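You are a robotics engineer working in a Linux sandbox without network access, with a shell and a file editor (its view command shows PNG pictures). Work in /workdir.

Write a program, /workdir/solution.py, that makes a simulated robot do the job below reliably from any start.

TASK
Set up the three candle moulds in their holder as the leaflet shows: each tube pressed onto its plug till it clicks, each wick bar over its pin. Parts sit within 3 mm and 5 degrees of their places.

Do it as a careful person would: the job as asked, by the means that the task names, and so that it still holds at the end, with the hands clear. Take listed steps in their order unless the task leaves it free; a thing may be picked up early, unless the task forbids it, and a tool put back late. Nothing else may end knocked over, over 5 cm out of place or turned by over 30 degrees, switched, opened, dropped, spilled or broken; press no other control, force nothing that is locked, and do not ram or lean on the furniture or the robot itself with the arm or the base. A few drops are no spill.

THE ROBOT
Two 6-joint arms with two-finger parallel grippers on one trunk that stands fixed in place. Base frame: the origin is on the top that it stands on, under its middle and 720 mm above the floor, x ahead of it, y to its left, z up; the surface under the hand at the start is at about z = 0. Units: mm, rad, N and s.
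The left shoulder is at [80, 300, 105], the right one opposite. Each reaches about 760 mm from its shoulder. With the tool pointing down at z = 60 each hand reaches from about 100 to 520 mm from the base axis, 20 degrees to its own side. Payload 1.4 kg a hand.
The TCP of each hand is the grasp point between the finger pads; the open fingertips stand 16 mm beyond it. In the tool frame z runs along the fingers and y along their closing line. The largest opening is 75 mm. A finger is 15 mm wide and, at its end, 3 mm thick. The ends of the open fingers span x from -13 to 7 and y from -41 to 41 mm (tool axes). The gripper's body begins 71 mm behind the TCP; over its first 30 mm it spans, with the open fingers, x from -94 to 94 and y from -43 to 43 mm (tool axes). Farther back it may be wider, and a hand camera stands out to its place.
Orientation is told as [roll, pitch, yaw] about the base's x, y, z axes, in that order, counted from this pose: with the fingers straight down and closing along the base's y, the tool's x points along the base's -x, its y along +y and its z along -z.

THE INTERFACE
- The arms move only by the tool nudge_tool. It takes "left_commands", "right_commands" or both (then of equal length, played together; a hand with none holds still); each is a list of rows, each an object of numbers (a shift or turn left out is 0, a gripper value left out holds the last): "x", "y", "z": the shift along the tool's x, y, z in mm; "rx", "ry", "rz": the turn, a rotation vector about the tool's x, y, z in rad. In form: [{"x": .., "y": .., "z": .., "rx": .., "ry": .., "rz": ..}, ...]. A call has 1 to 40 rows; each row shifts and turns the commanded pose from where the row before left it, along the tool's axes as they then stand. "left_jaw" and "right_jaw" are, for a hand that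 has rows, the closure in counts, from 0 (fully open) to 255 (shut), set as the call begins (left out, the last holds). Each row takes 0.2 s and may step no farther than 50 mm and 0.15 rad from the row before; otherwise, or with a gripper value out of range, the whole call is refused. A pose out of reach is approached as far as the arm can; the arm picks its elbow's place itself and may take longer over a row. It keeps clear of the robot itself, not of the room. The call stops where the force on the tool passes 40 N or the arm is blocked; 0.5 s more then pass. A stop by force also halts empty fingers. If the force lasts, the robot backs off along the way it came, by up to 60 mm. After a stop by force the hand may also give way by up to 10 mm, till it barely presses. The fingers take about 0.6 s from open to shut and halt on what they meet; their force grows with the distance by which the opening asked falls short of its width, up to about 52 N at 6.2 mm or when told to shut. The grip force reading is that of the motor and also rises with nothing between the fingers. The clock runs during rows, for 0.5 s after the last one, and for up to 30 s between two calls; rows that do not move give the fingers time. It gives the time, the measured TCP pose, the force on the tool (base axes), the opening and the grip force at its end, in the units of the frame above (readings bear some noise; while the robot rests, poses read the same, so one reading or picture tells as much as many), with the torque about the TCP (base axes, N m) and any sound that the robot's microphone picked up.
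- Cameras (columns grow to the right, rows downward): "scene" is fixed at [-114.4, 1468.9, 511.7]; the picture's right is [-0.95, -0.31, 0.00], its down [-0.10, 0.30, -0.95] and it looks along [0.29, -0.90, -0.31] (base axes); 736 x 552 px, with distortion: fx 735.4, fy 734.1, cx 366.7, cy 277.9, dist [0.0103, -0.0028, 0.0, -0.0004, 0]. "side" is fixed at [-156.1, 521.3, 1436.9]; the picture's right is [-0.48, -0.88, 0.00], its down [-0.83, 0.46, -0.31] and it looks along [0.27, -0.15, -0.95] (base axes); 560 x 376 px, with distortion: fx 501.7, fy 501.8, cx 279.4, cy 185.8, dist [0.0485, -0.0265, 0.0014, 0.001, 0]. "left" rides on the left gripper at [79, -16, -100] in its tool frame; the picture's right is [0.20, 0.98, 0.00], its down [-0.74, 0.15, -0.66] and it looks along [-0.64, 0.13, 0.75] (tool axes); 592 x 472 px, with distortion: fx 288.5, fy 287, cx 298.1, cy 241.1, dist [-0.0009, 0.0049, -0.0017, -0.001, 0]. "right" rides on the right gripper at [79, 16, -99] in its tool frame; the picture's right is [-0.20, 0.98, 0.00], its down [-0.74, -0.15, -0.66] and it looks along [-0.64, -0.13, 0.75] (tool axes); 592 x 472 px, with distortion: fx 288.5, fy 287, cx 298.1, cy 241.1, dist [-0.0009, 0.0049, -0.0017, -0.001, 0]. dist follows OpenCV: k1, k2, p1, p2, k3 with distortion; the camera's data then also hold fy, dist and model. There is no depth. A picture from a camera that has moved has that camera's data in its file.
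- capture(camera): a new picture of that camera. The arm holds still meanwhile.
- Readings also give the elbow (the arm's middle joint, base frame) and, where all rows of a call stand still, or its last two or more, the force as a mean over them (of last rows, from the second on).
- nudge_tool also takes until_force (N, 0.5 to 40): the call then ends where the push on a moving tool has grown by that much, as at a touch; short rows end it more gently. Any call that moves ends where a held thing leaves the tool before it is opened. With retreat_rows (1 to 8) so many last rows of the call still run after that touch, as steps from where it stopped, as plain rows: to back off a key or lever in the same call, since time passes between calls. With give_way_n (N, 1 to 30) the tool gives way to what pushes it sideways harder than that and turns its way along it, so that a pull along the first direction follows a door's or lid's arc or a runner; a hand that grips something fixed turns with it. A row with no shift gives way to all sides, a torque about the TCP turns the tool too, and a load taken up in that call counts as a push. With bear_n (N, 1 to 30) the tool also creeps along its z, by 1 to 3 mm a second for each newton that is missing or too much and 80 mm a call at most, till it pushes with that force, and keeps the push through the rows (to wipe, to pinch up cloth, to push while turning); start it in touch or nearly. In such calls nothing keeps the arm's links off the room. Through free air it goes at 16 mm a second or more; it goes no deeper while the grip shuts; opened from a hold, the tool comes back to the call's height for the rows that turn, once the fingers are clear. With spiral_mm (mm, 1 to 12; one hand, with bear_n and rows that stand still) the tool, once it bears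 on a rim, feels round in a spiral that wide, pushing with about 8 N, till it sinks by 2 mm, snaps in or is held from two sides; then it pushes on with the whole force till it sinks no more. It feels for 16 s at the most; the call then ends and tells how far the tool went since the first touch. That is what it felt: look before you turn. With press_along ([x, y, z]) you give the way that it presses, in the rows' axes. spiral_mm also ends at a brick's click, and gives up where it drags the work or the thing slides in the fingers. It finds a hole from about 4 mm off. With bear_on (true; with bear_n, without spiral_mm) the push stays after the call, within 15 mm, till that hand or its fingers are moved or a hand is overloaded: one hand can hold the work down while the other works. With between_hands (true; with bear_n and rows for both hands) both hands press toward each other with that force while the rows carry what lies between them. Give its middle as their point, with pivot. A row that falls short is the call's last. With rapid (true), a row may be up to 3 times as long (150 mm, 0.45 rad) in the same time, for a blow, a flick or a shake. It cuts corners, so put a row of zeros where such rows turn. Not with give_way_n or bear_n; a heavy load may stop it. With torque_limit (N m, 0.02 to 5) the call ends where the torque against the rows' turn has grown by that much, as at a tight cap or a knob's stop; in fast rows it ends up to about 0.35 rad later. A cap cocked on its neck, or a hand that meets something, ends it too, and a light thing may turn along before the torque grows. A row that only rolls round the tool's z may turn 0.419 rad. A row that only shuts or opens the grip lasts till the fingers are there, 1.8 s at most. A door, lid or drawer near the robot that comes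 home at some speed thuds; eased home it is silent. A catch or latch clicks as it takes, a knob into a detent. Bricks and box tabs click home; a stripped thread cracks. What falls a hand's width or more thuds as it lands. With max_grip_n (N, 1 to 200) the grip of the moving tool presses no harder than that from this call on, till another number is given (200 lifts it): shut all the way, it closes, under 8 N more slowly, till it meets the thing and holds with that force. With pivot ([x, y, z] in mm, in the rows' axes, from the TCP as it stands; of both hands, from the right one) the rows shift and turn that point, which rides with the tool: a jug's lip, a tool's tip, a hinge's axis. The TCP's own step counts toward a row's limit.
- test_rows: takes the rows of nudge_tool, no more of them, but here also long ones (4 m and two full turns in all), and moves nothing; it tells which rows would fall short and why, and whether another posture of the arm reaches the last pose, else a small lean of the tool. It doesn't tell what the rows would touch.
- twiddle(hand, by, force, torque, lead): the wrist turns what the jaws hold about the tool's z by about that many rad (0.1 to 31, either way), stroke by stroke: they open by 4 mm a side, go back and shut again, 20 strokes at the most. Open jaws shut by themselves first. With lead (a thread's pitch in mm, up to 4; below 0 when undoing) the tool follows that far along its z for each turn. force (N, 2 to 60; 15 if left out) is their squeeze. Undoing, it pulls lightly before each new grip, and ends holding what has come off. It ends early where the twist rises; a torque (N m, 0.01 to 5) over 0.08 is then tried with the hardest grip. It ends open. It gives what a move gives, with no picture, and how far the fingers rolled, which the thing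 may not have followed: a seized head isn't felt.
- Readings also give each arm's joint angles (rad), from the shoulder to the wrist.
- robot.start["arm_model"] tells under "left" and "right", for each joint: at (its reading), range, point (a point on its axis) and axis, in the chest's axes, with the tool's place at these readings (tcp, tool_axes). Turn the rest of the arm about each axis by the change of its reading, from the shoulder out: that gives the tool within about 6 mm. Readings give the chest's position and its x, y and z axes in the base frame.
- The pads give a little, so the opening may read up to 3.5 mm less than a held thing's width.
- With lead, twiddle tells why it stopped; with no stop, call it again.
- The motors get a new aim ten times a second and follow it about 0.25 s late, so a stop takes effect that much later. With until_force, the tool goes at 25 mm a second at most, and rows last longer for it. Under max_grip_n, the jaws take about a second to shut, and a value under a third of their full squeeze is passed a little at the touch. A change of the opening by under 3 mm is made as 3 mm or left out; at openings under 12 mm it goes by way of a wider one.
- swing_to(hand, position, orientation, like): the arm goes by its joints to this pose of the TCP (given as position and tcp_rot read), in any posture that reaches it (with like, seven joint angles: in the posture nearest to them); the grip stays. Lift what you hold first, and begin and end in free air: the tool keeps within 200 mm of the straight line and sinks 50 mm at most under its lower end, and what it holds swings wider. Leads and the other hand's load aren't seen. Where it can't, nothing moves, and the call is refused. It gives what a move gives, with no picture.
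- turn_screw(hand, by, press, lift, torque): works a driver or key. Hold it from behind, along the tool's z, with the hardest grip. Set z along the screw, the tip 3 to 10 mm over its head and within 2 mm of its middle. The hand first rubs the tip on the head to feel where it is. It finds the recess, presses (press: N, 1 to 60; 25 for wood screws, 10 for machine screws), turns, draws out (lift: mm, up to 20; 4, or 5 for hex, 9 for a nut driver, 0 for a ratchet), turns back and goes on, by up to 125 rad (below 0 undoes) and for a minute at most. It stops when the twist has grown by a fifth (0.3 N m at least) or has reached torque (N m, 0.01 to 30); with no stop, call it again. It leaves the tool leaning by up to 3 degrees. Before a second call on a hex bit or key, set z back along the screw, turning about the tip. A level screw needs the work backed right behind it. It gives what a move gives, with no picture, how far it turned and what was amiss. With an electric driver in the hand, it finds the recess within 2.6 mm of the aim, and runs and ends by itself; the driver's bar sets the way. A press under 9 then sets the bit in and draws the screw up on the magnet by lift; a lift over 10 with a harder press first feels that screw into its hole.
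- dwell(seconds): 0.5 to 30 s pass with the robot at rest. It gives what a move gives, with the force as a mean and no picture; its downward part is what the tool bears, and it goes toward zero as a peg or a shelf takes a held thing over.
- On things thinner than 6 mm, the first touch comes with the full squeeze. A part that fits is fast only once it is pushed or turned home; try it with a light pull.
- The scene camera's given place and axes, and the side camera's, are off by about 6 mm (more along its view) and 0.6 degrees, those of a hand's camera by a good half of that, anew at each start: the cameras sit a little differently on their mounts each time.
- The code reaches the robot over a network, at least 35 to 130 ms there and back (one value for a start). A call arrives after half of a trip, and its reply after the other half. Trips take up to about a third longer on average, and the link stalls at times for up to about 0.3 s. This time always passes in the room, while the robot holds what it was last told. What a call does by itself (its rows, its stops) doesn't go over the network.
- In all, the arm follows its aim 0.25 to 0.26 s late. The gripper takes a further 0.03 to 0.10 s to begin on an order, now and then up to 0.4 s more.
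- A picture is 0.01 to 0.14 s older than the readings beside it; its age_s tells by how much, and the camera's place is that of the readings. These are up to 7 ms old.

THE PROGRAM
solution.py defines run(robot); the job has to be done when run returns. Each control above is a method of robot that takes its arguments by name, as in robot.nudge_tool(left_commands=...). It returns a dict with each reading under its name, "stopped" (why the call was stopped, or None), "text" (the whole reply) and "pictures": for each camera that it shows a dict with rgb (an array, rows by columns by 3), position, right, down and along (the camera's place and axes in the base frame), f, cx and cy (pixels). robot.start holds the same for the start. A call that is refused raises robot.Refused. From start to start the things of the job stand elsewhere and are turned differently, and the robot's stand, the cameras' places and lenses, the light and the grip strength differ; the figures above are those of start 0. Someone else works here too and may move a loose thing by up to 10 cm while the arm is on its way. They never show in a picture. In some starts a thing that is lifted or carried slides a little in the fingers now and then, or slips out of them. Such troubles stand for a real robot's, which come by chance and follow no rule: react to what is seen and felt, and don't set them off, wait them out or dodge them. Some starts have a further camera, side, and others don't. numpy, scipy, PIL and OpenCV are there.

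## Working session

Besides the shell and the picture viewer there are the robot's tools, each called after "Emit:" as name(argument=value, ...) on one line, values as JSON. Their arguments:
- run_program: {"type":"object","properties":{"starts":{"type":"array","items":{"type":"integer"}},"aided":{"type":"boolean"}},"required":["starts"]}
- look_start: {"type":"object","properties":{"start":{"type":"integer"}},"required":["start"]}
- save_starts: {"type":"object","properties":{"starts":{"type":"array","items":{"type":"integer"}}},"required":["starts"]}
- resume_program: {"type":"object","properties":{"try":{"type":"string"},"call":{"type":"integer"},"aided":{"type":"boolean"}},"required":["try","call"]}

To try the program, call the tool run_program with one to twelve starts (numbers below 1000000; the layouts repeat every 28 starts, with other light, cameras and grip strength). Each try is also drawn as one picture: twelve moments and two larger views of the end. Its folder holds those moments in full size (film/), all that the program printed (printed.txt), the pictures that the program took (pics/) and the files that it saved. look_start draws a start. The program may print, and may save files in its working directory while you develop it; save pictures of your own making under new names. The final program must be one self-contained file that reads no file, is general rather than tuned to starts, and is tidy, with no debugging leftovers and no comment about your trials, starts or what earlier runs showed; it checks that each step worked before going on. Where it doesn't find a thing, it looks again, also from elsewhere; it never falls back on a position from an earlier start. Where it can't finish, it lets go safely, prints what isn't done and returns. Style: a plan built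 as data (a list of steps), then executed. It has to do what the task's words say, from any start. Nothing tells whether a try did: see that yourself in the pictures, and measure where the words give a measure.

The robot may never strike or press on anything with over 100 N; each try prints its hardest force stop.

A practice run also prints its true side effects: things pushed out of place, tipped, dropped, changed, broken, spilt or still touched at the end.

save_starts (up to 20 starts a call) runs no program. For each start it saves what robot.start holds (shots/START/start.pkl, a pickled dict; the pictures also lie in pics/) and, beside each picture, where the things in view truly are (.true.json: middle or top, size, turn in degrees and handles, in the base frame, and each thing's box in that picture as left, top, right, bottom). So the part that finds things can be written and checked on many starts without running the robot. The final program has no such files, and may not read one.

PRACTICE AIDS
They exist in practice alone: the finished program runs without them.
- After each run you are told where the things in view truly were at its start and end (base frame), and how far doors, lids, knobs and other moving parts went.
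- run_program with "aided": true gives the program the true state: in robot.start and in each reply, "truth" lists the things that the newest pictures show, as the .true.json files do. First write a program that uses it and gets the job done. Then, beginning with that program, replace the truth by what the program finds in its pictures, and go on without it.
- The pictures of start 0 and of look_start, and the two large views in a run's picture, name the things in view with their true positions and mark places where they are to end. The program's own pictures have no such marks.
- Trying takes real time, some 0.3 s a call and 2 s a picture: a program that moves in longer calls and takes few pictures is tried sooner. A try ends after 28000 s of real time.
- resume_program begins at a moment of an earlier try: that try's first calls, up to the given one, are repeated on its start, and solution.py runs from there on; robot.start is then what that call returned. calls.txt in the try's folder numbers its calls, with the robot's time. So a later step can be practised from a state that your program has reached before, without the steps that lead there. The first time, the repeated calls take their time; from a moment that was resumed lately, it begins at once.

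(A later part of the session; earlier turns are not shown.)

Emit:
run_program(starts=[26,31,35,38,39,40,41,42,43,44,45,46])

```text
start 26: the program ran to its end; ended at 899 s after 409 calls; force stops 0; side effects: none; picture: runs/026_start26/film.png
truly, at the start (base frame, mm): slim mould plug middle [461.0, 103.0, 84.0], turned 131.0 degrees; short wick bar middle [487.0, -8.0, 9.0], turned -29.0 degrees; middle mould plug middle [686.0, 6.0, 69.0], turned 138.0 degrees; middle wick bar middle [458.0, -119.0, 9.0], turned 169.0 degrees; stout mould plug middle [255.0, -160.0, 54.0], turned 148.0 degrees; long wick bar middle [149.0, -163.0, 9.0], turned 122.0 degrees; slim mould tube middle [94.0, 120.0, 18.0], turned -10.0 degrees; middle mould tube middle [-110.0, 84.0, 23.0], turned -120.0 degrees; stout mould tube middle [136.0, 45.0, 27.0], turned 180.0 degrees; leaflet middle [589.0, -309.0, 133.0], turned -177.0 degrees
truly, at the end (base frame, mm): slim mould plug middle [379.0, -30.0, 98.0], turned 118.0 degrees; short wick bar middle [380.0, -30.0, 160.0], turned 0.0 degrees; middle mould plug middle [294.0, -31.0, 83.0], turned 108.0 degrees; middle wick bar middle [293.0, -31.0, 130.0], turned -180.0 degrees; stout mould plug middle [204.0, -31.0, 68.0], turned 153.0 degrees; long wick bar middle [203.0, -31.0, 100.0], turned 0.0 degrees; slim mould tube middle [379.0, -30.0, 92.0], turned -135.0 degrees; middle mould tube middle [294.0, -31.0, 77.0], turned -136.0 degrees; stout mould tube middle [204.0, -31.0, 62.0], turned -104.0 degrees; leaflet middle [589.0, -309.0, 133.0], turned -177.0 degrees
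214 the right hand finds no place to look from
215 the left hand finds no place to look from
The three moulds are set up.
cpu 325

start 31: the program ran to its end; ended at 921 s after 427 calls; force stops 0; side effects: none; picture: runs/026_start31/film.png
truly, at the start (base frame, mm): slim mould plug middle [472.0, 138.0, 84.0], turned -25.0 degrees; short wick bar middle [489.0, 64.0, 9.0], turned -98.0 degrees; middle mould plug middle [691.0, -77.0, 69.0], turned -43.0 degrees; middle wick bar middle [368.0, 115.0, 9.0], turned -97.0 degrees; stout mould plug middle [481.0, -141.0, 54.0], turned 153.0 degrees; long wick bar middle [214.0, -141.0, 9.0], turned 132.0 degrees; slim mould tube middle [118.0, -138.0, 18.0], turned 118.0 degrees; middle mould tube middle [344.0, -156.0, 23.0], turned -57.0 degrees; stout mould tube middle [263.0, 180.0, 27.0], turned -104.0 degrees; leaflet middle [584.0, -352.0, 133.0], turned -175.0 degrees
truly, at the end (base frame, mm): slim mould plug middle [481.0, -29.0, 98.0], turned -87.0 degrees; short wick bar middle [481.0, -29.0, 160.0], turned 0.0 degrees; middle mould plug middle [394.0, -31.0, 83.0], turned -21.0 degrees; middle wick bar middle [395.0, -30.0, 130.0], turned -180.0 degrees; stout mould plug middle [305.0, -31.0, 68.0], turned -152.0 degrees; long wick bar middle [305.0, -31.0, 100.0], turned 0.0 degrees; slim mould tube middle [481.0, -29.0, 92.0], turned -150.0 degrees; middle mould tube middle [394.0, -31.0, 77.0], turned 31.0 degrees; stout mould tube middle [305.0, -31.0, 62.0], turned -1.0 degrees; leaflet middle [584.0, -352.0, 133.0], turned -175.0 degrees
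The three moulds are set up.
cpu 153

start 35: the program ran to its end; ended at 850 s after 398 calls; force stops 0; side effects: none; picture: runs/026_start35/film.png
truly, at the start (base frame, mm): slim mould plug middle [503.0, 221.0, 84.0], turned 140.0 degrees; short wick bar middle [68.0, 92.0, 9.0], turned -124.0 degrees; middle mould plug middle [251.0, 362.0, 69.0], turned -16.0 degrees; middle wick bar middle [389.0, 88.0, 9.0], turned -97.0 degrees; stout mould plug middle [537.0, 295.0, 54.0], turned 136.0 degrees; long wick bar middle [421.0, 160.0, 9.0], turned 165.0 degrees; slim mould tube middle [125.0, 203.0, 18.0], turned 63.0 degrees; middle mould tube middle [75.0, -98.0, 23.0], turned -3.0 degrees; stout mould tube middle [226.0, 5.0, 28.0], turned -62.0 degrees; leaflet middle [587.0, 41.0, 133.0], turned -136.0 degrees
truly, at the end (base frame, mm): slim mould plug middle [324.0, 212.0, 98.0], turned 67.0 degrees; short wick bar middle [324.0, 212.0, 160.0], turned -135.0 degrees; middle mould plug middle [266.0, 151.0, 83.0], turned 0.0 degrees; middle wick bar middle [265.0, 152.0, 130.0], turned -135.0 degrees; stout mould plug middle [202.0, 89.0, 68.0], turned 12.0 degrees; long wick bar middle [202.0, 90.0, 100.0], turned 48.0 degrees; slim mould tube middle [324.0, 212.0, 92.0], turned 154.0 degrees; middle mould tube middle [266.0, 151.0, 77.0], turned -31.0 degrees; stout mould tube middle [202.0, 89.0, 62.0], turned 30.0 degrees
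367 the short bar is not seen where it should be
The three moulds are set up.
cpu 134

start 38: the program ran to its end; ended at 840 s after 411 calls; force stops 0; side effects: none; picture: runs/026_start38/film.png
truly, at the start (base frame, mm): slim mould plug middle [239.0, 341.0, 84.0], turned -170.0 degrees; short wick bar middle [291.0, 2.0, 9.0], turned -61.0 degrees; middle mould plug middle [285.0, 574.0, 69.0], turned 113.0 degrees; middle wick bar middle [465.0, 241.0, 9.0], turned -33.0 degrees; stout mould plug middle [292.0, 459.0, 54.0], turned -174.0 degrees; long wick bar middle [152.0, 415.0, 9.0], turned 120.0 degrees; slim mould tube middle [460.0, 39.0, 18.0], turned -138.0 degrees; middle mould tube middle [196.0, 159.0, 23.0], turned -165.0 degrees; stout mould tube middle [199.0, -190.0, 27.0], turned 129.0 degrees
truly, at the end (base frame, mm): slim mould plug middle [330.0, 280.0, 98.0], turned 108.0 degrees; short wick bar middle [330.0, 279.0, 160.0], turned -91.0 degrees; middle mould plug middle [331.0, 196.0, 83.0], turned 39.0 degrees; middle wick bar middle [331.0, 195.0, 130.0], turned -90.0 degrees; stout mould plug middle [331.0, 105.0, 68.0], turned 75.0 degrees; long wick bar middle [330.0, 104.0, 100.0], turned -90.0 degrees; slim mould tube middle [330.0, 280.0, 92.0], turned 179.0 degrees; middle mould tube middle [331.0, 196.0, 77.0], turned 120.0 degrees; stout mould tube middle [331.0, 105.0, 62.0], turned 67.0 degrees
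383 the long bar does not sit as it should
The three moulds are set up.
cpu 110

start 39: the program ran to its end; ended at 899 s after 414 calls; force stops 0; side effects: none; picture: runs/026_start39/film.png
truly, at the start (base frame, mm): slim mould plug middle [558.0, 224.0, 84.0], turned -38.0 degrees; short wick bar middle [102.0, -109.0, 9.0], turned 75.0 degrees; middle mould plug middle [581.0, 484.0, 69.0], turned -102.0 degrees; middle wick bar middle [292.0, 164.0, 9.0], turned -67.0 degrees; stout mould plug middle [678.0, 335.0, 54.0], turned 130.0 degrees; long wick bar middle [445.0, 386.0, 9.0], turned 167.0 degrees; slim mould tube middle [268.0, -164.0, 18.0], turned 139.0 degrees; middle mould tube middle [86.0, 113.0, 23.0], turned -142.0 degrees; stout mould tube middle [384.0, -35.0, 27.0], turned 135.0 degrees; leaflet middle [745.0, 26.0, 133.0], turned -138.0 degrees
truly, at the end (base frame, mm): slim mould plug middle [430.0, 177.0, 98.0], turned -98.0 degrees; short wick bar middle [430.0, 176.0, 160.0], turned -135.0 degrees; middle mould plug middle [372.0, 118.0, 83.0], turned 162.0 degrees; middle wick bar middle [372.0, 118.0, 130.0], turned -135.0 degrees; stout mould plug middle [307.0, 53.0, 68.0], turned 23.0 degrees; long wick bar middle [306.0, 53.0, 100.0], turned 45.0 degrees; slim mould tube middle [430.0, 177.0, 92.0], turned -90.0 degrees; middle mould tube middle [372.0, 118.0, 77.0], turned 165.0 degrees; stout mould tube middle [307.0, 53.0, 62.0], turned -60.0 degrees
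The three moulds are set up.
cpu 120

start 40: the program ran to its end; ended at 929 s after 431 calls; force stops 0; side effects: none; picture: runs/026_start40/film.png
truly, at the start (base frame, mm): slim mould plug middle [694.0, 491.0, 84.0], turned 4.0 degrees; short wick bar middle [516.0, 128.0, 9.0], turned -160.0 degrees; middle mould plug middle [485.0, 480.0, 69.0], turned 4.0 degrees; middle wick bar middle [447.0, 317.0, 9.0], turned 163.0 degrees; stout mould plug middle [572.0, 238.0, 54.0], turned -89.0 degrees; long wick bar middle [442.0, 27.0, 9.0], turned 126.0 degrees; slim mould tube middle [382.0, -229.0, 18.0], turned 141.0 degrees; middle mould tube middle [276.0, -27.0, 23.0], turned 153.0 degrees; stout mould tube middle [128.0, 85.0, 27.0], turned -135.0 degrees; leaflet middle [621.0, -15.0, 133.0], turned -137.0 degrees
truly, at the end (base frame, mm): slim mould plug middle [432.0, 177.0, 98.0], turned -42.0 degrees; short wick bar middle [432.0, 178.0, 160.0], turned -135.0 degrees; middle mould plug middle [371.0, 117.0, 83.0], turned -85.0 degrees; middle wick bar middle [371.0, 116.0, 130.0], turned -135.0 degrees; stout mould plug middle [308.0, 52.0, 68.0], turned 149.0 degrees; long wick bar middle [307.0, 52.0, 100.0], turned 45.0 degrees; slim mould tube middle [432.0, 177.0, 92.0], turned -60.0 degrees; middle mould tube middle [371.0, 117.0, 77.0], turned -120.0 degrees; stout mould tube middle [308.0, 52.0, 62.0], turned 165.0 degrees
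The three moulds are set up.
cpu 117

start 41: the program ran to its end; ended at 936 s after 438 calls; force stops 0; side effects: none; picture: runs/026_start41/film.png
truly, at the start (base frame, mm): slim mould plug middle [394.0, 313.0, 84.0], turned -40.0 degrees; short wick bar middle [133.0, -118.0, 9.0], turned 171.0 degrees; middle mould plug middle [529.0, 458.0, 69.0], turned -59.0 degrees; middle wick bar middle [566.0, 345.0, 9.0], turned -173.0 degrees; stout mould plug middle [393.0, 435.0, 54.0], turned -72.0 degrees; long wick bar middle [620.0, 279.0, 9.0], turned -134.0 degrees; slim mould tube middle [276.0, -152.0, 18.0], turned -147.0 degrees; middle mould tube middle [403.0, 29.0, 23.0], turned 29.0 degrees; stout mould tube middle [328.0, 256.0, 27.0], turned 75.0 degrees; leaflet middle [633.0, -25.0, 133.0], turned -145.0 degrees
truly, at the end (base frame, mm): slim mould plug middle [430.0, 177.0, 98.0], turned -99.0 degrees; short wick bar middle [429.0, 177.0, 160.0], turned -135.0 degrees; middle mould plug middle [370.0, 117.0, 83.0], turned -156.0 degrees; middle wick bar middle [369.0, 117.0, 130.0], turned -135.0 degrees; stout mould plug middle [307.0, 53.0, 68.0], turned -26.0 degrees; long wick bar middle [307.0, 52.0, 100.0], turned 45.0 degrees; slim mould tube middle [430.0, 177.0, 92.0], turned -15.0 degrees; middle mould tube middle [370.0, 117.0, 77.0], turned 64.0 degrees; stout mould tube middle [307.0, 53.0, 62.0], turned 135.0 degrees
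403 the short bar is not seen where it should be
The three moulds are set up.
cpu 150

start 42: the program ran to its end; ended at 874 s after 409 calls; force stops 0; side effects: none; picture: runs/026_start42/film.png
truly, at the start (base frame, mm): slim mould plug middle [139.0, -77.0, 84.0], turned 128.0 degrees; short wick bar middle [119.0, -142.0, 9.0], turned -174.0 degrees; middle mould plug middle [240.0, 82.0, 69.0], turned -127.0 degrees; middle wick bar middle [314.0, -29.0, 9.0], turned -51.0 degrees; stout mould plug middle [417.0, -181.0, 54.0], turned 104.0 degrees; long wick bar middle [387.0, -269.0, 9.0], turned -25.0 degrees; slim mould tube middle [229.0, -583.0, 18.0], turned -77.0 degrees; middle mould tube middle [357.0, -604.0, 23.0], turned 85.0 degrees; stout mould tube middle [155.0, -447.0, 27.0], turned -120.0 degrees; leaflet middle [591.0, -28.0, 133.0], turned -89.0 degrees
truly, at the end (base frame, mm): slim mould plug middle [279.0, -171.0, 98.0], turned 108.0 degrees; short wick bar middle [278.0, -171.0, 160.0], turned -90.0 degrees; middle mould plug middle [279.0, -255.0, 83.0], turned -71.0 degrees; middle wick bar middle [278.0, -256.0, 130.0], turned -90.0 degrees; stout mould plug middle [280.0, -346.0, 68.0], turned -161.0 degrees; long wick bar middle [280.0, -346.0, 100.0], turned 90.0 degrees; slim mould tube middle [279.0, -171.0, 92.0], turned 76.0 degrees; middle mould tube middle [279.0, -255.0, 77.0], turned -60.0 degrees; stout mould tube middle [280.0, -346.0, 62.0], turned 75.0 degrees; flower block middle [225.0, 835.0, 9.0], turned -90.0 degrees
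150 the stout tube has slipped out of the fingers
The three moulds are set up.
cpu 126

start 43: the program ran to its end; ended at 931 s after 430 calls; force stops 0; side effects: none; picture: runs/026_start43/film.png
truly, at the start (base frame, mm): slim mould plug middle [258.0, 153.0, 84.0], turned -86.0 degrees; short wick bar middle [380.0, -108.0, 9.0], turned 140.0 degrees; middle mould plug middle [707.0, 483.0, 69.0], turned -69.0 degrees; middle wick bar middle [268.0, 343.0, 9.0], turned -10.0 degrees; stout mould plug middle [570.0, 276.0, 54.0], turned 58.0 degrees; long wick bar middle [392.0, -20.0, 9.0], turned -92.0 degrees; slim mould tube middle [136.0, 16.0, 18.0], turned -123.0 degrees; middle mould tube middle [64.0, -113.0, 23.0], turned -23.0 degrees; stout mould tube middle [267.0, -180.0, 27.0], turned 114.0 degrees; leaflet middle [746.0, 50.0, 133.0], turned -128.0 degrees
truly, at the end (base frame, mm): slim mould plug middle [432.0, 177.0, 98.0], turned -177.0 degrees; short wick bar middle [432.0, 177.0, 160.0], turned -135.0 degrees; middle mould plug middle [370.0, 117.0, 83.0], turned -70.0 degrees; middle wick bar middle [370.0, 118.0, 130.0], turned -135.0 degrees; stout mould plug middle [307.0, 54.0, 68.0], turned -57.0 degrees; long wick bar middle [307.0, 54.0, 100.0], turned -135.0 degrees; slim mould tube middle [432.0, 177.0, 92.0], turned 164.0 degrees; middle mould tube middle [370.0, 117.0, 77.0], turned -23.0 degrees; stout mould tube middle [307.0, 54.0, 62.0], turned -165.0 degrees
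218 the middle tube is not seen where it should be
The three moulds are set up.
cpu 127

start 44: the program ran to its end; ended at 807 s after 370 calls; force stops 0; side effects: none; picture: runs/026_start44/film.png
truly, at the start (base frame, mm): slim mould plug middle [452.0, 561.0, 84.0], turned 15.0 degrees; short wick bar middle [376.0, 55.0, 9.0], turned -65.0 degrees; middle mould plug middle [542.0, 305.0, 69.0], turned 44.0 degrees; middle wick bar middle [646.0, 315.0, 9.0], turned 70.0 degrees; stout mould plug middle [600.0, 419.0, 54.0], turned 74.0 degrees; long wick bar middle [338.0, 475.0, 9.0], turned 105.0 degrees; slim mould tube middle [141.0, 161.0, 18.0], turned 70.0 degrees; middle mould tube middle [173.0, -78.0, 23.0], turned -82.0 degrees; stout mould tube middle [316.0, 275.0, 27.0], turned -68.0 degrees; leaflet middle [639.0, 49.0, 133.0], turned -131.0 degrees
truly, at the end (base frame, mm): slim mould plug middle [430.0, 248.0, 98.0], turned 63.0 degrees; short wick bar middle [430.0, 247.0, 160.0], turned -136.0 degrees; middle mould plug middle [372.0, 187.0, 83.0], turned 89.0 degrees; middle wick bar middle [372.0, 187.0, 130.0], turned 45.0 degrees; stout mould plug middle [309.0, 124.0, 68.0], turned -3.0 degrees; long wick bar middle [308.0, 124.0, 100.0], turned 45.0 degrees; slim mould tube middle [430.0, 248.0, 92.0], turned 29.0 degrees; middle mould tube middle [372.0, 187.0, 77.0], turned 14.0 degrees; stout mould tube middle [309.0, 124.0, 62.0], turned -150.0 degrees; leaflet middle [-164.0, -756.0, 133.0], turned -135.0 degrees
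285 the long bar is not seen where it should be
The three moulds are set up.
cpu 117

start 45: the program ran to its end; ended at 974 s after 462 calls; force stops 0; side effects: none; picture: runs/026_start45/film.png
truly, at the start (base frame, mm): slim mould plug middle [391.0, -230.0, 84.0], turned 75.0 degrees; short wick bar middle [204.0, -136.0, 9.0], turned -105.0 degrees; middle mould plug middle [160.0, -6.0, 69.0], turned 134.0 degrees; middle wick bar middle [127.0, -175.0, 9.0], turned -83.0 degrees; stout mould plug middle [294.0, 101.0, 54.0], turned 9.0 degrees; long wick bar middle [432.0, -353.0, 9.0], turned 18.0 degrees; slim mould tube middle [314.0, -662.0, 18.0], turned -81.0 degrees; middle mould tube middle [312.0, -430.0, 23.0], turned -93.0 degrees; stout mould tube middle [193.0, -438.0, 27.0], turned -178.0 degrees; leaflet middle [555.0, -40.0, 133.0], turned -85.0 degrees
truly, at the end (base frame, mm): slim mould plug middle [279.0, -171.0, 98.0], turned 56.0 degrees; short wick bar middle [278.0, -171.0, 160.0], turned -90.0 degrees; middle mould plug middle [279.0, -254.0, 83.0], turned 63.0 degrees; middle wick bar middle [279.0, -254.0, 130.0], turned -90.0 degrees; stout mould plug middle [280.0, -345.0, 68.0], turned -87.0 degrees; long wick bar middle [280.0, -344.0, 100.0], turned -90.0 degrees; slim mould tube middle [279.0, -171.0, 92.0], turned -108.0 degrees; middle mould tube middle [279.0, -254.0, 77.0], turned 51.0 degrees; stout mould tube middle [280.0, -345.0, 62.0], turned 165.0 degrees; flower block middle [225.0, 835.0, 9.0], turned -90.0 degrees
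203 the middle tube has slipped out of the fingers
244 the middle tube cannot be put down as it is held
267 the middle tube has slipped out of the fingers
320 the slim tube has slipped out of the fingers
The three moulds are set up.
cpu 144

start 46: the program ran to its end; ended at 959 s after 447 calls; force stops 0; side effects: none; picture: runs/026_start46/film.png
truly, at the start (base frame, mm): slim mould plug middle [589.0, 21.0, 84.0], turned -69.0 degrees; short wick bar middle [293.0, 189.0, 9.0], turned 15.0 degrees; middle mould plug middle [780.0, 195.0, 69.0], turned -3.0 degrees; middle wick bar middle [527.0, 92.0, 9.0], turned -29.0 degrees; stout mould plug middle [746.0, -38.0, 54.0], turned -124.0 degrees; long wick bar middle [526.0, 222.0, 9.0], turned 169.0 degrees; slim mould tube middle [207.0, -205.0, 18.0], turned 91.0 degrees; middle mould tube middle [391.0, -96.0, 23.0], turned 2.0 degrees; stout mould tube middle [227.0, -56.0, 27.0], turned 15.0 degrees; leaflet middle [632.0, -250.0, 133.0], turned -180.0 degrees
truly, at the end (base frame, mm): slim mould plug middle [430.0, 21.0, 98.0], turned -129.0 degrees; short wick bar middle [429.0, 21.0, 160.0], turned 0.0 degrees; middle mould plug middle [345.0, 21.0, 83.0], turned 63.0 degrees; middle wick bar middle [345.0, 21.0, 130.0], turned 0.0 degrees; stout mould plug middle [254.0, 21.0, 68.0], turned -110.0 degrees; long wick bar middle [254.0, 21.0, 100.0], turned -180.0 degrees; slim mould tube middle [430.0, 21.0, 92.0], turned 150.0 degrees; middle mould tube middle [345.0, 21.0, 77.0], turned 76.0 degrees; stout mould tube middle [254.0, 21.0, 62.0], turned -166.0 degrees; leaflet middle [632.0, -250.0, 133.0], turned -180.0 degrees
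The three moulds are set up.
cpu 143
```

```bash
cd /workdir; ls; ls bak; cp -r src bak/src_f; wc -l src/*; ls runs | tail -30; cat dev/mk.sh; cat dev/x3.py; cat dev/rec.py
```

```text
bak
cases
dev
finds
pics
runs
shots
solution.py
src
start0
src_a
src_b
src_c
src_d
src_e
   159 src/a_geometry.py
   121 src/b_robot.py
   256 src/c_things.py
   315 src/d_vision.py
   190 src/e_arm.py
   178 src/f_scene.py
   112 src/g_survey.py
   238 src/h_survey.py
   162 src/i_planner.py
   331 src/j_handling.py
    46 src/k_job.py
  2108 total
019_start27
020_start25
021_start26
022_start26
023_start25
023_start26
023_start27
023_start28
023_start29
023_start30
023_start31
023_start32
023_start33
023_start34
023_start35
023_start37
024_start0
025_start0
026_start26
026_start31
026_start35
026_start38
026_start39
026_start40
026_start41
026_start42
026_start43
026_start44
026_start45
026_start46
#!/bin/sh
cd /workdir; cat src/*.py dev/rec.py dev/$1.py > solution.py; python3 -c "import ast;ast.parse(open('solution.py').read())"
body=run
run=recorded(body)
# ---- development only: records every call
import pickle as _pickle, traceback as _tb, time as _time, builtins as _b, io as _io
np.set_printoptions(precision=2, suppress=True, linewidth=180)
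_text = _io.StringIO()
def print(*a, **k): _b.print(*a, **k, file=_text)
class Recorder:
    def __init__(s, robot): s.robot, s.start, s.Refused, s.log, s.truth = robot, robot.start, robot.Refused, [('start', {}, robot.start)], robot.start.get('truth')
    def __getattr__(s, name):
        def call(**kw):
            r = getattr(s.robot, name)(**kw); s.log.append((name, kw, r))
            if r.get('truth'): s.truth = r['truth']
            if r.get('stopped'): print('   [call %d stopped: %s]' % (len(s.log) - 1, r['stopped'][:100]))
            return r
        return call
def recorded(body):
    def run(robot):
        rec = Recorder(robot); t = _time.process_time()
        try: body(rec)
        except Exception: _b.print(_tb.format_exc()[-900:])
        open('dbg.txt', 'w').write(_text.getvalue())
        for line in _text.getvalue().splitlines():
            if 'Trouble' in line: _b.print(line.split()[0], line.split('": ')[-1][:90])
            elif line.startswith(('Not done', 'The three')): _b.print(line[:70])
        _b.print('cpu', round(_time.process_time() - t))
        for e in rec.log:
            for p in e[2].get('pictures', {}).values(): p['rgb'] = cv2.imencode('.png', p['rgb'])[1]
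        _pickle.dump(rec.log, open('log.pkl', 'wb'))
    return run
```

```bash
cd /workdir; cat src/a_geometry.py src/b_robot.py src/c_things.py
```

```text
"""Sets up three candle moulds: plugs into the holder, tubes onto the plugs, bars over the pins.

Lengths are in mm and angles in rad.  A pose is a 4 x 4 matrix; most functions also take stacks of them.
"""
import contextlib
import copy
import functools
import itertools
from collections import namedtuple

import cv2
import numpy as np
from scipy.sparse.csgraph import dijkstra
from scipy.spatial.transform import Rotation

DEG = np.pi / 180
X, Y, Z = range(3)


class Trouble(Exception):
    """A step did not work out, but may do so when it is tried afresh."""


class Blocked(Trouble):
    """An arm does not get to where it is sent."""


class NoWay(Blocked):
    """That is known beforehand, so the arm has not moved."""


# ---------------------------------------------------------------- geometry

def shift(x=0., y=0., z=0.):
    offset = np.stack(np.broadcast_arrays(x, y, z), -1)
    pose = np.tile(np.eye(4), offset.shape[:-1] + (1, 1))
    pose[..., :3, 3] = offset
    return pose


def turn(axis, angle):
    pose = np.tile(np.eye(4), np.shape(angle) + (1, 1))
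    i, j = (axis + 1) % 3, (axis + 2) % 3
    pose[..., i, i] = pose[..., j, j] = np.cos(angle)
    pose[..., j, i] = np.sin(angle)
    pose[..., i, j] = -np.sin(angle)
    return pose


def twist(motion):
    """The pose that a shift and a rotation vector stand for."""
    pose = shift(*np.moveaxis(np.asarray(motion, float)[..., :3], -1, 0))
    pose[..., :3, :3] = Rotation.from_rotvec(np.asarray(motion, float)[..., 3:]).as_matrix()
    return pose


def untwist(pose):
    return np.concatenate([pose[..., :3, 3], Rotation.from_matrix(pose[..., :3, :3]).as_rotvec()], -1)


inverse = np.linalg.inv


def apply(pose, points):
    return points @ np.swapaxes(pose[..., :3, :3], -1, -2) + pose[..., None, :3, 3]


def length(vector):
    return np.linalg.norm(vector, axis=-1)


def unit(vector):
    return vector / np.maximum(length(vector), 1e-9)[..., None]


def apart(a, b):
    """Distance between the origins of two poses."""
    return length(a[..., :3, 3] - b[..., :3, 3])


def between(a, b, shares):
    """Poses on the straight way from a to b."""
    return a @ twist(np.outer(shares, untwist(inverse(a) @ b)))


def least_squares(residual, start, spread, softness, rounds=4):
    """Robust Gauss-Newton with a zero-mean prior.  Gives the solution and the information in the data."""
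    x = np.array(start, float)
    for _ in range(rounds):
        r = residual(x)
        slope = np.array([(residual(x + step) - r) / 1e-4 for step in 1e-4 * np.eye(len(x))]).T
        weight = 1 / (1 + (r / softness) ** 2)
        information = slope.T @ (slope * weight[:, None])
        x -= np.linalg.solve(information + np.diag(spread ** -2.), slope.T @ (weight * r) + x / spread ** 2)
    return x, information


class Solid(namedtuple('Solid', 'pose half')):
    """A box (three half sizes) or a cylinder about z (radius and half height)."""

    def at(self, pose):
        return Solid(pose @ self.pose, self.half)

    def distance(self, points):
        x, y, z = np.moveaxis(np.abs((points - self.pose[:3, 3]) @ self.pose[:3, :3]), -1, 0)
        reach = (x, y, z) if len(self.half) == 3 else (np.sqrt(x * x + y * y), z)
        over = [r - h for r, h in zip(reach, self.half)]
        return np.sqrt(sum(np.maximum(o, 0) ** 2 for o in over)) + np.minimum(np.maximum.reduce(over), 0)

    def corners(self):
        """Points whose convex hull is the solid."""
        if len(self.half) == 3:
            return apply(self.pose, np.array(list(itertools.product((-1, 1), repeat=3))) * self.half)
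        radius, height = self.half
        return apply(self.pose, np.vstack([ring(radius, z, 24)[:, 0] for z in (-height, height)]))


def box(low, high):
    return Solid(shift(*np.add(low, high) / 2), np.subtract(high, low) / 2)


def cylinder(radius, bottom, top):
    return Solid(shift(z=(bottom + top) / 2), (radius, (top - bottom) / 2))


def segment(a, b, count):
    """Samples of a straight edge: for each a point and, a short way along the edge, a second one."""
    a, b = np.array(a, float), np.array(b, float)
    points = a + (np.arange(count)[:, None] + .5) / count * (b - a)
    return np.stack([points, points + .2 * unit(b - a)], 1)


def ring(radius, z, count):
    """Samples of a circular edge about the z axis, in the form that segment gives."""
    angle = np.arange(count)[:, None] * 2 * np.pi / count + np.array([0, .01])
    return np.stack([radius * np.cos(angle), radius * np.sin(angle), 0 * angle + z], -1)


def beads(a, b, radius, count):
    """A row of spheres (x, y, z, radius)."""
    return np.c_[np.linspace(a, b, count), np.full(count, radius)]


def hoop(radius, z, thickness):
    """Spheres on a circle about the z axis."""
    return np.c_[ring(radius, z, 12)[:, 0], np.full(12, thickness)]


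def narrow(room, frames, spheres, solids):
    """Lowers room to the gaps between spheres that ride on these frames and solids, each with an allowance."""
    middle = spheres[:, :3].mean(0)
    reach = np.max(length(spheres[:, :3] - middle) + spheres[:, 3])
    centres, hubs = apply(frames, spheres[:, :3]), apply(frames, middle[None])[:, 0]
    for solid, allowance in solids:
        near = solid.distance(hubs) - reach - allowance < room
        if near.any():
            room[near] = np.minimum(room[near], (solid.distance(centres[near]) - spheres[:, 3]).min(1) - allowance)


# ---------------------------------------------------------------- the robot's build

SIDES = {'left': 1, 'right': -1}
ARM_BASE = np.array([60., 300., 105.])
SHOULDER, UPPER_ARM, FOREARM, WRIST = 20., 264.05, np.array([245., 0., 60.]), 74.
TOOL = np.array([44., 0., 166.3])
DOWN = turn(Y, np.pi)
JOINT_LOW = np.array([-2.583, -1.535, .035, -1.535, .2, -2.059])
JOINT_HIGH = np.array([3.019, 2.059, 3.054, 1.535, 2.94, 2.059])
STIFFNESS = np.array([80., 80., 80., 10., 10., 10.])  # N m per rad
FRICTION = np.array([.25, .65, .55, .55, .4, .5]) * DEG  # by how much a joint trails its aim
MASSES = [(1, (0, 0, 132), 1.4), (2, (130, 0, 50), 1.), (4, (0, 0, 0), .5), (5, (-40, 0, -105), .9)]  # link, place, kg
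WIDEST = 75.


def links(side, q):
    """The frames of the six links; the last one is the tool's."""
    q = np.moveaxis(q, -1, 0)
    steps = [shift(*ARM_BASE * (1, side, 1)) @ turn(Z, -side * q[0]),
             shift(SHOULDER) @ turn(Y, q[1]),
             shift(z=UPPER_ARM) @ turn(Y, q[2] - np.pi / 2),
             shift(*FOREARM) @ turn(Y, q[3] - np.pi / 2),
             shift(z=-WRIST) @ turn(X, side * (q[4] - np.pi / 2)),
             turn(Z, side * q[5]) @ DOWN @ shift(*TOOL)]
    return list(itertools.accumulate(steps, np.matmul))


def joints_for(side, tool):
    """Joint angles for tool poses; NaN where they are out of reach."""
    x, y, z = np.moveaxis(tool[..., :3, 3] - tool[..., :3, :3] @ TOOL - ARM_BASE * (1, side, 1), -1, 0)
    heading = np.arctan2(y, x)
    local = turn(Z, -heading) @ tool @ DOWN
    pitch = np.arctan2(local[..., 0, 2], local[..., 2, 2])
    lean = np.arcsin(np.clip(-local[..., 1, 2], -1, 1))
    roll = np.arctan2(local[..., 1, 0], local[..., 1, 1])
    out, up = np.hypot(x, y) - SHOULDER + WRIST * np.sin(pitch), z + WRIST * np.cos(pitch)
    fore = length(FOREARM)
    cosine = (out ** 2 + up ** 2 - UPPER_ARM ** 2 - fore ** 2) / (2 * UPPER_ARM * fore)
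    bend = np.arccos(np.where(np.abs(cosine) < 1, cosine, np.nan))
    shoulder = np.arctan2(out, up) - np.arctan2(fore * np.sin(bend), UPPER_ARM + fore * np.cos(bend))
    elbow = bend + np.arctan2(FOREARM[Z], FOREARM[X])
    return np.stack([-side * heading, shoulder, elbow, pitch + np.pi - shoulder - elbow,
                     np.pi / 2 + side * lean, side * roll], -1)


def joint_axes(side, frames):
    """A point on each joint's axis, and the axis."""
    points = np.stack([frame[..., :3, 3] for frame in frames[:5] + frames[4:5]], -2)
    columns = [(Z, -side), (Y, 1), (Y, 1), (Y, 1), (X, side), (Z, -side)]
    return points, np.stack([sign * frame[..., :3, axis] for frame, (axis, sign) in zip(frames, columns)], -2)


def joint_torques(side, frames, point, force):
    """Torques (N m) about the joints from a force (N) at a point."""
    origins, axes = joint_axes(side, frames)
    return np.sum(np.cross(point[..., None, :] - origins, force) * axes, -1) / 1000


def weight_torques(side, q):
    frames = links(side, q)
    return sum(joint_torques(side, frames, (frames[link] @ shift(*place))[..., :3, 3], (0, 0, -9.81 * mass))
               * (np.arange(6) <= link) for link, place, mass in MASSES)


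def finger_spheres(opening):
    """Small spheres that cover both fingers; rows give depth, back edge and thickness."""
    rows = [(14.5, -5, 3), (8, -12, 4), (0, -19, 5.5), (-9, -28, 7), (-19, -37, 11), (-31, -49, 16), (-44, -62, 22), (-57, -82, 25)]
    one = np.vstack([beads((6.5 - t / 2, opening / 2 + t / 2, z), (back + t / 2, opening / 2 + t / 2, z), t / 2,
                           int((6.5 - back) / (t + 3)) + 2) for z, back, t in rows])
    return np.vstack([one, one * (1, -1, 1, 1)])


def hand_spheres(side):
    """The gripper's body, its motor and the camera on its stalk, in the tool's frame."""
    return np.vstack([beads((-76, y, -84), (-11, y, -84), 22, 3) for y in (-26, 0, 26)]
                     + [beads((-44, 0, -120), (-44, 0, -165), 35, 3), beads((-5, 0, -116), (62, -14 * side, -118), 11, 5),
                        [(86, -17 * side, -108, 19)]])


def arm_spheres(side, opening):
    """Links, each with spheres that cover it; the fingers come last."""
    return [(1, beads((0, 0, 0), (0, 0, UPPER_ARM), 42, 7)),
            (2, np.vstack([[(18, 0, 38, 44)], beads((55, 0, 60), (245, 0, 60), 38, 6)])),
            (3, beads((0, 0, -45), (66, 0, -70), 37, 3)), (5, hand_spheres(side)), (5, finger_spheres(opening))]


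LINK_BOXES = [(1, box((-38, -42, -35), (38, 42, UPPER_ARM + 40))), (2, box((-30, -40, 20), (280, 40, 98))),
              (3, box((-35, -36, -110), (102, 36, 0))), (5, box((-98, -64, -200), (10, 64, 16))),
              (5, box((0, -34, -130), (104, 34, -90)))]
MAST = [cylinder(57, 0, 44), cylinder(42, 44, 130), cylinder(31, 0, 900).at(shift(-3, 0, 110) @ turn(Y, -.33))]
FEET = [solid.at(shift(ARM_BASE[X], side * ARM_BASE[Y])) for side in SIDES.values()
        for solid in (cylinder(48, 0, 125), box((-38, -102, 0), (38, 102, 10)))]
FLOOR = box((-3e3, -3e3, -1e3), (3e3, 3e3, 0))


def gripper_hulls(opening):
    """Convex shapes, in the tool's frame, that cover what the gripper hides from its own camera."""
    cuts = [[(x, opening / 2 + y, z) for x in (6.3, back) for y in (0, thickness)]
            for z, back, thickness in [(16, -7, 3), (-10, -29, 7.4), (-54, -72, 26), (-69, -90, 26)]]
    fingers = [np.array(a + b) * (1, sign, 1) for a, b in zip(cuts, cuts[1:]) for sign in (-1, 1)]
    return fingers + [box((-94, -46, -112), (9, 46, -60)).corners()]


def camera_mount(side):
    """Where the hand's camera is meant to sit in the tool's frame."""
    right, along = np.array([.2032 * side, .9791, 0]), np.array([-.6429, .1335 * side, .7542])
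    mount = shift(79., -16.4 * side, -99.3)
    mount[:3, :3] = Rotation.from_matrix(np.transpose([right, np.cross(along, right), along])).as_matrix()
    return mount


def finger_outline(opening):
    """Samples of the edges that the fingers show to the hand's camera, in the tool's frame."""
    outer = [(5.8, 3.3, 13), (5.8, 5.6, 0), (5.8, 7.4, -10), (5.8, 10.6, -18), (5.8, 17.8, -35), (5.8, 24.8, -52)]
    inner = [(-8.8, .2, 13), (-14.4, .2, 7), (-24.7, .6, -5), (-38.4, 1.5, -20), (-51.8, 2.4, -35)]
    tip = [(4.2, .7, 18.6), (4.2, 1.8, 18.6)]
    one = np.vstack([segment(a, b, 6) for line in (outer, inner, tip) for a, b in zip(line, line[1:])])
    one += (0, opening / 2, 0)
    return np.vstack([one, one * (1, -1, 1)])


# ---------------------------------------------------------------- the things on the table

Mould = namedtuple('Mould', 'name bar_name pocket_x plug_radius tube_length')
MOULDS = [Mould('stout', 'long', -90., 30., 70.), Mould('middle', 'middle', 0., 25., 100.),
          Mould('slim', 'short', 85., 20., 130.)]
HOLDER_TOP, POCKET_FLOOR, TUBE_WALL = 22., 14., 2.
FLANGE, SPIGOT, PIN_RADIUS, PIN_OVER_TUBE = 13., 23., 1.5, 24.
BAR_WIDTH, BAR_HEIGHT, BAR_FOOT = 14., 17., 7.
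TABLE, RED, WOOD, GREY, GLINT = range(5)  # the colours that are told apart; GLINT is a thin bright line
Holds = namedtuple('Holds', 'poses widths costs seat_costs')


def box_edges(low, high, counts):
    """Samples of a box's edges; counts gives their number along x, y and z."""
    corners = np.array(list(itertools.product(*zip(low, high))), float)
    return np.vstack([segment(a, b, counts[np.argmax(a != b)])
                      for a, b in itertools.combinations(corners, 2) if np.sum(a != b) == 1])


def flanks(radius, bottom, top, eye, count):
    """Samples of the two lines where the side of a cylinder turns away from the eye."""
    half = np.arccos(min(1, radius / np.hypot(eye[X], eye[Y])))
    angles = np.arctan2(eye[Y], eye[X]) + np.array([-half, half])
    return np.vstack([segment((x, y, bottom), (x, y, top), count)
                      for x, y in zip(radius * np.cos(angles), radius * np.sin(angles))])


class Thing:
    """Its shape is given in its own frame: solids that fill it, and the edges that an eye may see."""
    pose = None

    def solids_at(self, pose=None):
        return [solid.at(self.pose if pose is None else pose) for solid in self.solids]

    def hull(self):
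        """Points whose convex hull is the patch of its colour."""
        return np.vstack([solid.corners() for solid in self.solids if min(solid.half) > PIN_RADIUS])

    def shows_heading(self, pose):
        """Whether a turn about the vertical is to be told from its edges."""
        return False

    def shows_rim_only(self, pose):
        return False


class Holder(Thing):
    """The origin lies under the middle pocket, and x points to the slim one."""
    name, colour, seat, is_seated = 'holder', WOOD, np.eye(4), True
    low, high = (-140, -45, 0), (130, 45, HOLDER_TOP)
    solids = [box(low, high)]

    def edges(self, eye):
        rims = [ring(mould.plug_radius + 1, HOLDER_TOP, 40) + (mould.pocket_x, 0, 0) for mould in MOULDS]
        return np.vstack([box_edges(self.low, self.high, (44, 18, 4))] + rims)


class Leaflet(Thing):
    """A board that leans back on a foot; it faces along its -y."""
    name, colour = 'leaflet', GREY
    slope = np.arctan2(265, 136)
    solids = [box((-210, 0, -25), (210, 298, 0)).at(shift(y=-96) @ turn(X, slope)), box((-210, -20, 0), (210, 97, 130))]


class Stack(Thing):
    """Things in their seats, taken as one.  Its frame is the holder's."""

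    def __init__(self, *things):
        self.things, self.name = things, things[-1].name
        self.solids = [solid for thing in things for solid in thing.solids_at(thing.seat)]

    def edges(self, eye):
        return np.vstack([apply(thing.seat, thing.edges(apply(inverse(thing.seat), eye[None])[0])) for thing in self.things])


def only(allowed, cost):
    return np.where(allowed, cost, np.inf)


def joined(*holds):
    return Holds(*map(np.concatenate, zip(*holds)))


class Part(Thing):
    """A loose part.  While it is held, grip is its pose in the tool's frame.

    rests are the ways in which it may lie on the table, and turns the motions that leave it looking the same.
    holds are poses of the tool in its frame; each has a cost, and a further one for putting the part in its seat.
    askew are errors of its pose that the closing fingers put right, each with a cost.
    seat is its place in the holder's frame, on the stack called base.  It comes down there from the height lift,
    its tip meets the base at the height entry unless it is lined up, and it is let go at the height release.
    push is the force that it may need to go home, and ledge tells that it may hang on a step on its way down.
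    leeway is how far it may then seem to be off: sideways, in height, in tilt and in heading.
    """
    grip, is_round, is_seated, is_upset = None, True, False, False
    tip, release, back_off, askew, push, ledge = np.eye(4), 0., 55., [(np.eye(4), 0.)], 0., False

    def __init__(self, mould):
        self.mould, self.tube_radius = mould, mould.plug_radius - 2

    def holds_across(self, width, heights, tilts, ahead, frame=np.eye(4), cost=0.):
        """The fingers close on the frame's z axis, this far beyond the TCP, and lean away from the camera by the tilt."""
        height, tilt = np.array(list(itertools.product(heights, tilts))).T
        poses = frame @ shift(z=height) @ turn(Y, -tilt * DEG) @ DOWN @ shift(z=-ahead)
        room = np.full(len(poses), 50.)
        for side in SIDES.values():
            narrow(room, poses, hand_spheres(side), [(solid, 0) for solid in self.solids])
        costs, seat_costs = self.judge(height, tilt)
        return Holds(*(column[room > 3] for column in (poses, np.full(len(poses), width), costs + cost, seat_costs + cost)))

    def widest_in_seat(self, width):
        """How far jaws that close on this width may open while it is in its seat."""
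        return WIDEST

    def resting(self, rotation):
        """Its pose on the table when it is turned so."""
        return shift(z=-min(solid.corners()[:, Z].min() for solid in self.solids_at(rotation))) @ rotation

    def upset(self):
        """From now on it may also lie as it would after a fall."""
        if not self.is_upset:
            rests, holds = self.fallen()
            self.rests, self.holds, self.is_upset = self.rests + rests, joined(self.holds, *holds), True

    def fallen(self):
        return [], []

    def sits_well(self, offset):
        return all(np.abs([length(offset[:2]), offset[2], length(offset[3:5]), offset[5]]) < self.leeway)

    def spheres(self, pose):
        return np.c_[apply(pose, self.beads[:, :3]), self.beads[:, 3]]

    def shows_heading(self, pose):
        return not self.is_round or abs(pose[Z, Z]) < .9

    def rested(self, pose):
        """The nearest pose in which it rests on the table."""
        rests = (np.array(self.rests)[:, None] @ self.turns).reshape(-1, 4, 4)
        rest = rests[np.argmax(rests[:, Z, :3] @ pose[Z, :3])]
        (a, b), (c, d) = (pose @ inverse(rest))[:2, :2]
        return shift(*pose[:2, 3]) @ turn(Z, np.arctan2(c - b, a + d)) @ rest


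class Plug(Part):
    """The origin is the middle of its underside, and z runs up the pin."""
    colour, lift, entry, back_off, ledge = RED, 35., HOLDER_TOP - POCKET_FLOOR, 45., True
    turns, leeway = turn(Z, np.arange(0, 360, 15) * DEG), (2.5, 2.2, 3 * DEG, np.inf)

    def __init__(self, mould, holder):
        super().__init__(mould)
        self.name, self.seat, self.base = f'{mould.name} plug', shift(mould.pocket_x, 0, POCKET_FLOOR), Stack(holder)
        self.height = FLANGE + mould.tube_length + PIN_OVER_TUBE
        radius = mould.plug_radius
        self.solids = [cylinder(radius, 0, FLANGE), cylinder(radius - 4.5, FLANGE, 20), cylinder(radius - 6, 20, SPIGOT),
                       cylinder(PIN_RADIUS, SPIGOT, self.height)]
        self.beads = np.vstack([hoop(radius - 8, 10, 11), beads((0, 0, 20), (0, 0, self.height), 4, 20)])
        self.rests = [np.eye(4)]
        self.holds = self.holds_across(2 * PIN_RADIUS, self.height - np.array([15, 35, 55]), range(-50, 81, 10), 0)

    def fallen(self):
        lying = self.resting(turn(Y, np.pi / 2 + np.arctan2(self.mould.plug_radius - 1, self.height - FLANGE)))
        return [lying, turn(Z, np.pi) @ lying], [self.holds_across(2 * PIN_RADIUS, [46], range(-90, 91, 10), 8, cost=3)]

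    def judge(self, height, tilt):
        return height / 40, only((tilt > -35) & (tilt < 55), np.abs(tilt - 12) / 12)

    def edges(self, eye):
        radius = self.mould.plug_radius
        return np.vstack([ring(radius, 1, 48), ring(radius, FLANGE, 48), ring(radius - 4.5, 20, 48),
                          flanks(radius, 2, FLANGE - 1, eye, 5), flanks(PIN_RADIUS, 30, self.height - 5, eye, 22)])


class Tube(Part):
    """The origin is its middle, and z is its axis."""
    colour, entry, push, has_clicked = GREY, SPIGOT - FLANGE, 28., False
    turns = np.vstack([Plug.turns, Plug.turns @ DOWN])

    def __init__(self, plug):
        super().__init__(plug.mould)
        self.name, self.half = f'{self.mould.name} tube', self.mould.tube_length / 2
        self.seat, self.base = plug.seat @ shift(z=FLANGE + self.half), Stack(*plug.base.things, plug)
        self.lift, self.tip = 2 * self.half + PIN_OVER_TUBE + 15, shift(z=-self.half)
        self.solids = [cylinder(self.tube_radius, -self.half, self.half)]
        self.beads = np.vstack([hoop(self.tube_radius - 6, z, 8) for z in np.linspace(5 - self.half, self.half - 5, 9)])
        self.rests = [self.resting(np.eye(4)), self.resting(turn(Y, np.pi / 2))]
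        self.holds = joined(self.holds_across(2 * self.tube_radius, np.arange(self.half - 20, -4, -10.), range(-90, 91, 8), 4),
                            self.holds_across(2 * self.tube_radius, [0, self.half - 20], range(-90, 91, 15), 12, cost=12))

    @property
    def leeway(self):
        """Before its click a tube stands about 2.4 mm too high."""
        return 3, 2.5 if self.has_clicked else 1., 3 * DEG, np.inf

    def judge(self, height, tilt):
        return np.abs(height) / 40, only((tilt > 0) & (tilt < 65), np.abs(tilt - 14) / 6 + np.maximum(0, tilt - 40))

    def shows_rim_only(self, pose):
        """Standing, its side mirrors the table."""
        return not self.shows_heading(pose)

    def edges(self, eye):
        return np.vstack([ring(self.tube_radius - wall, z, 48) for z in (-self.half, self.half) for wall in (0, TUBE_WALL)]
                         + [flanks(self.tube_radius, 2 - self.half, self.half - 2, eye, 30)])


class Bar(Part):
    """The origin lies under the hole, level with the soles of its feet, and x runs along it."""
    colour, is_round, lift, entry, release, back_off = WOOD, False, PIN_OVER_TUBE + 14, PIN_OVER_TUBE, 3., 32.
    turns, tip, leeway = turn(Z, np.array([0, np.pi])), shift(z=BAR_FOOT), (3, 2.5, 4 * DEG, 3 * DEG)
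    askew = [(shift(z=12) @ turn(Z, yaw * DEG) @ turn(X, roll * DEG) @ shift(z=-12), 9. * (abs(yaw) + abs(roll)) / 20)
             for yaw in (0, -24, 24) for roll in (0, -18, 18)]

    def __init__(self, plug, tube):
        super().__init__(plug.mould)
        self.name, self.span = f'{self.mould.bar_name} bar', 2 * self.mould.plug_radius + 14
        self.seat, self.base = tube.seat @ shift(z=tube.half - BAR_FOOT), Stack(plug, tube)
        x, y = self.span / 2, BAR_WIDTH / 2
        self.solids = [box((-x, -y, BAR_FOOT), (x, y, BAR_HEIGHT)),
                       box((-x, -y, 0), (8 - x, y, BAR_FOOT)), box((x - 8, -y, 0), (x, y, BAR_FOOT))]
        self.beads = beads((6 - x, 0, 9), (x - 6, 0, 9), 11, 8)
        self.rests = [np.eye(4)]
        profile = [(x, BAR_HEIGHT), (x, 0), (x - 6.5, 0), (x - 8, 4), (x - 8, BAR_FOOT)]
        profile += [(-along, up) for along, up in profile[::-1]]
        lines = [((a[0], side, a[1]), (b[0], side, b[1])) for side in (-y, y) for a, b in zip(profile, np.roll(profile, 1, 0))]
        lines += [((a[0], -y, a[1]), (a[0], y, a[1])) for a in profile]
        self.samples = np.vstack([segment(a, b, int(length(np.subtract(a, b)) ** .5 * 2)) for a, b in lines]
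                                 + [ring(2.3, z, 12) for z in (BAR_FOOT, BAR_HEIGHT)])
        self.fits_lengthwise, tilts = self.span < WIDEST - 8, range(-50, 66, 5)
        self.holds = self.holds_across(BAR_WIDTH, [15], tilts, 10)
        if self.fits_lengthwise:
            self.holds = joined(self.holds, self.holds_across(self.span, [12], tilts, 10, turn(Z, np.pi / 2)))

    def fallen(self):
        """It is turned upright about its length if the fingers span that, and else by standing it on one end."""
        tilts, middle = range(-165, 181, 15), shift(z=BAR_HEIGHT / 2 + 1)
        if self.fits_lengthwise:
            holds = [self.holds_across(self.span, [0], tilts, 11, middle @ turn(Z, np.pi / 2), 3)]
        else:
            holds = [self.holds_across(BAR_WIDTH, [0], tilts, 11, middle, 3),
                     self.holds_across(BAR_HEIGHT - BAR_FOOT, [0], tilts, 12, shift(z=12) @ turn(X, np.pi / 2), 3)]
        holds += [self.holds_across(BAR_WIDTH, [15], range(-50, 66, 10), 10, shift(end * (self.span / 2 - 11)), 4) for end in (-1, 1)]
        rotations = [turn(axis, angle * DEG) for axis, angle in ((X, 90), (X, -90), (Y, 90), (Y, -90), (X, 180))]
        return [self.resting(rotation) for rotation in rotations], holds

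    def widest_in_seat(self, width):
        """Fingertips beside the bar may dip into the tube, and have to stay clear of its wall."""
        return WIDEST if width > self.span - 5 else 2 * (self.tube_radius - TUBE_WALL) - 12

    def judge(self, height, tilt):
        return np.minimum(np.abs(tilt - 10) / 15, 4), only(np.abs(tilt) < 66, 0)

    def edges(self, eye):
        return self.samples
```

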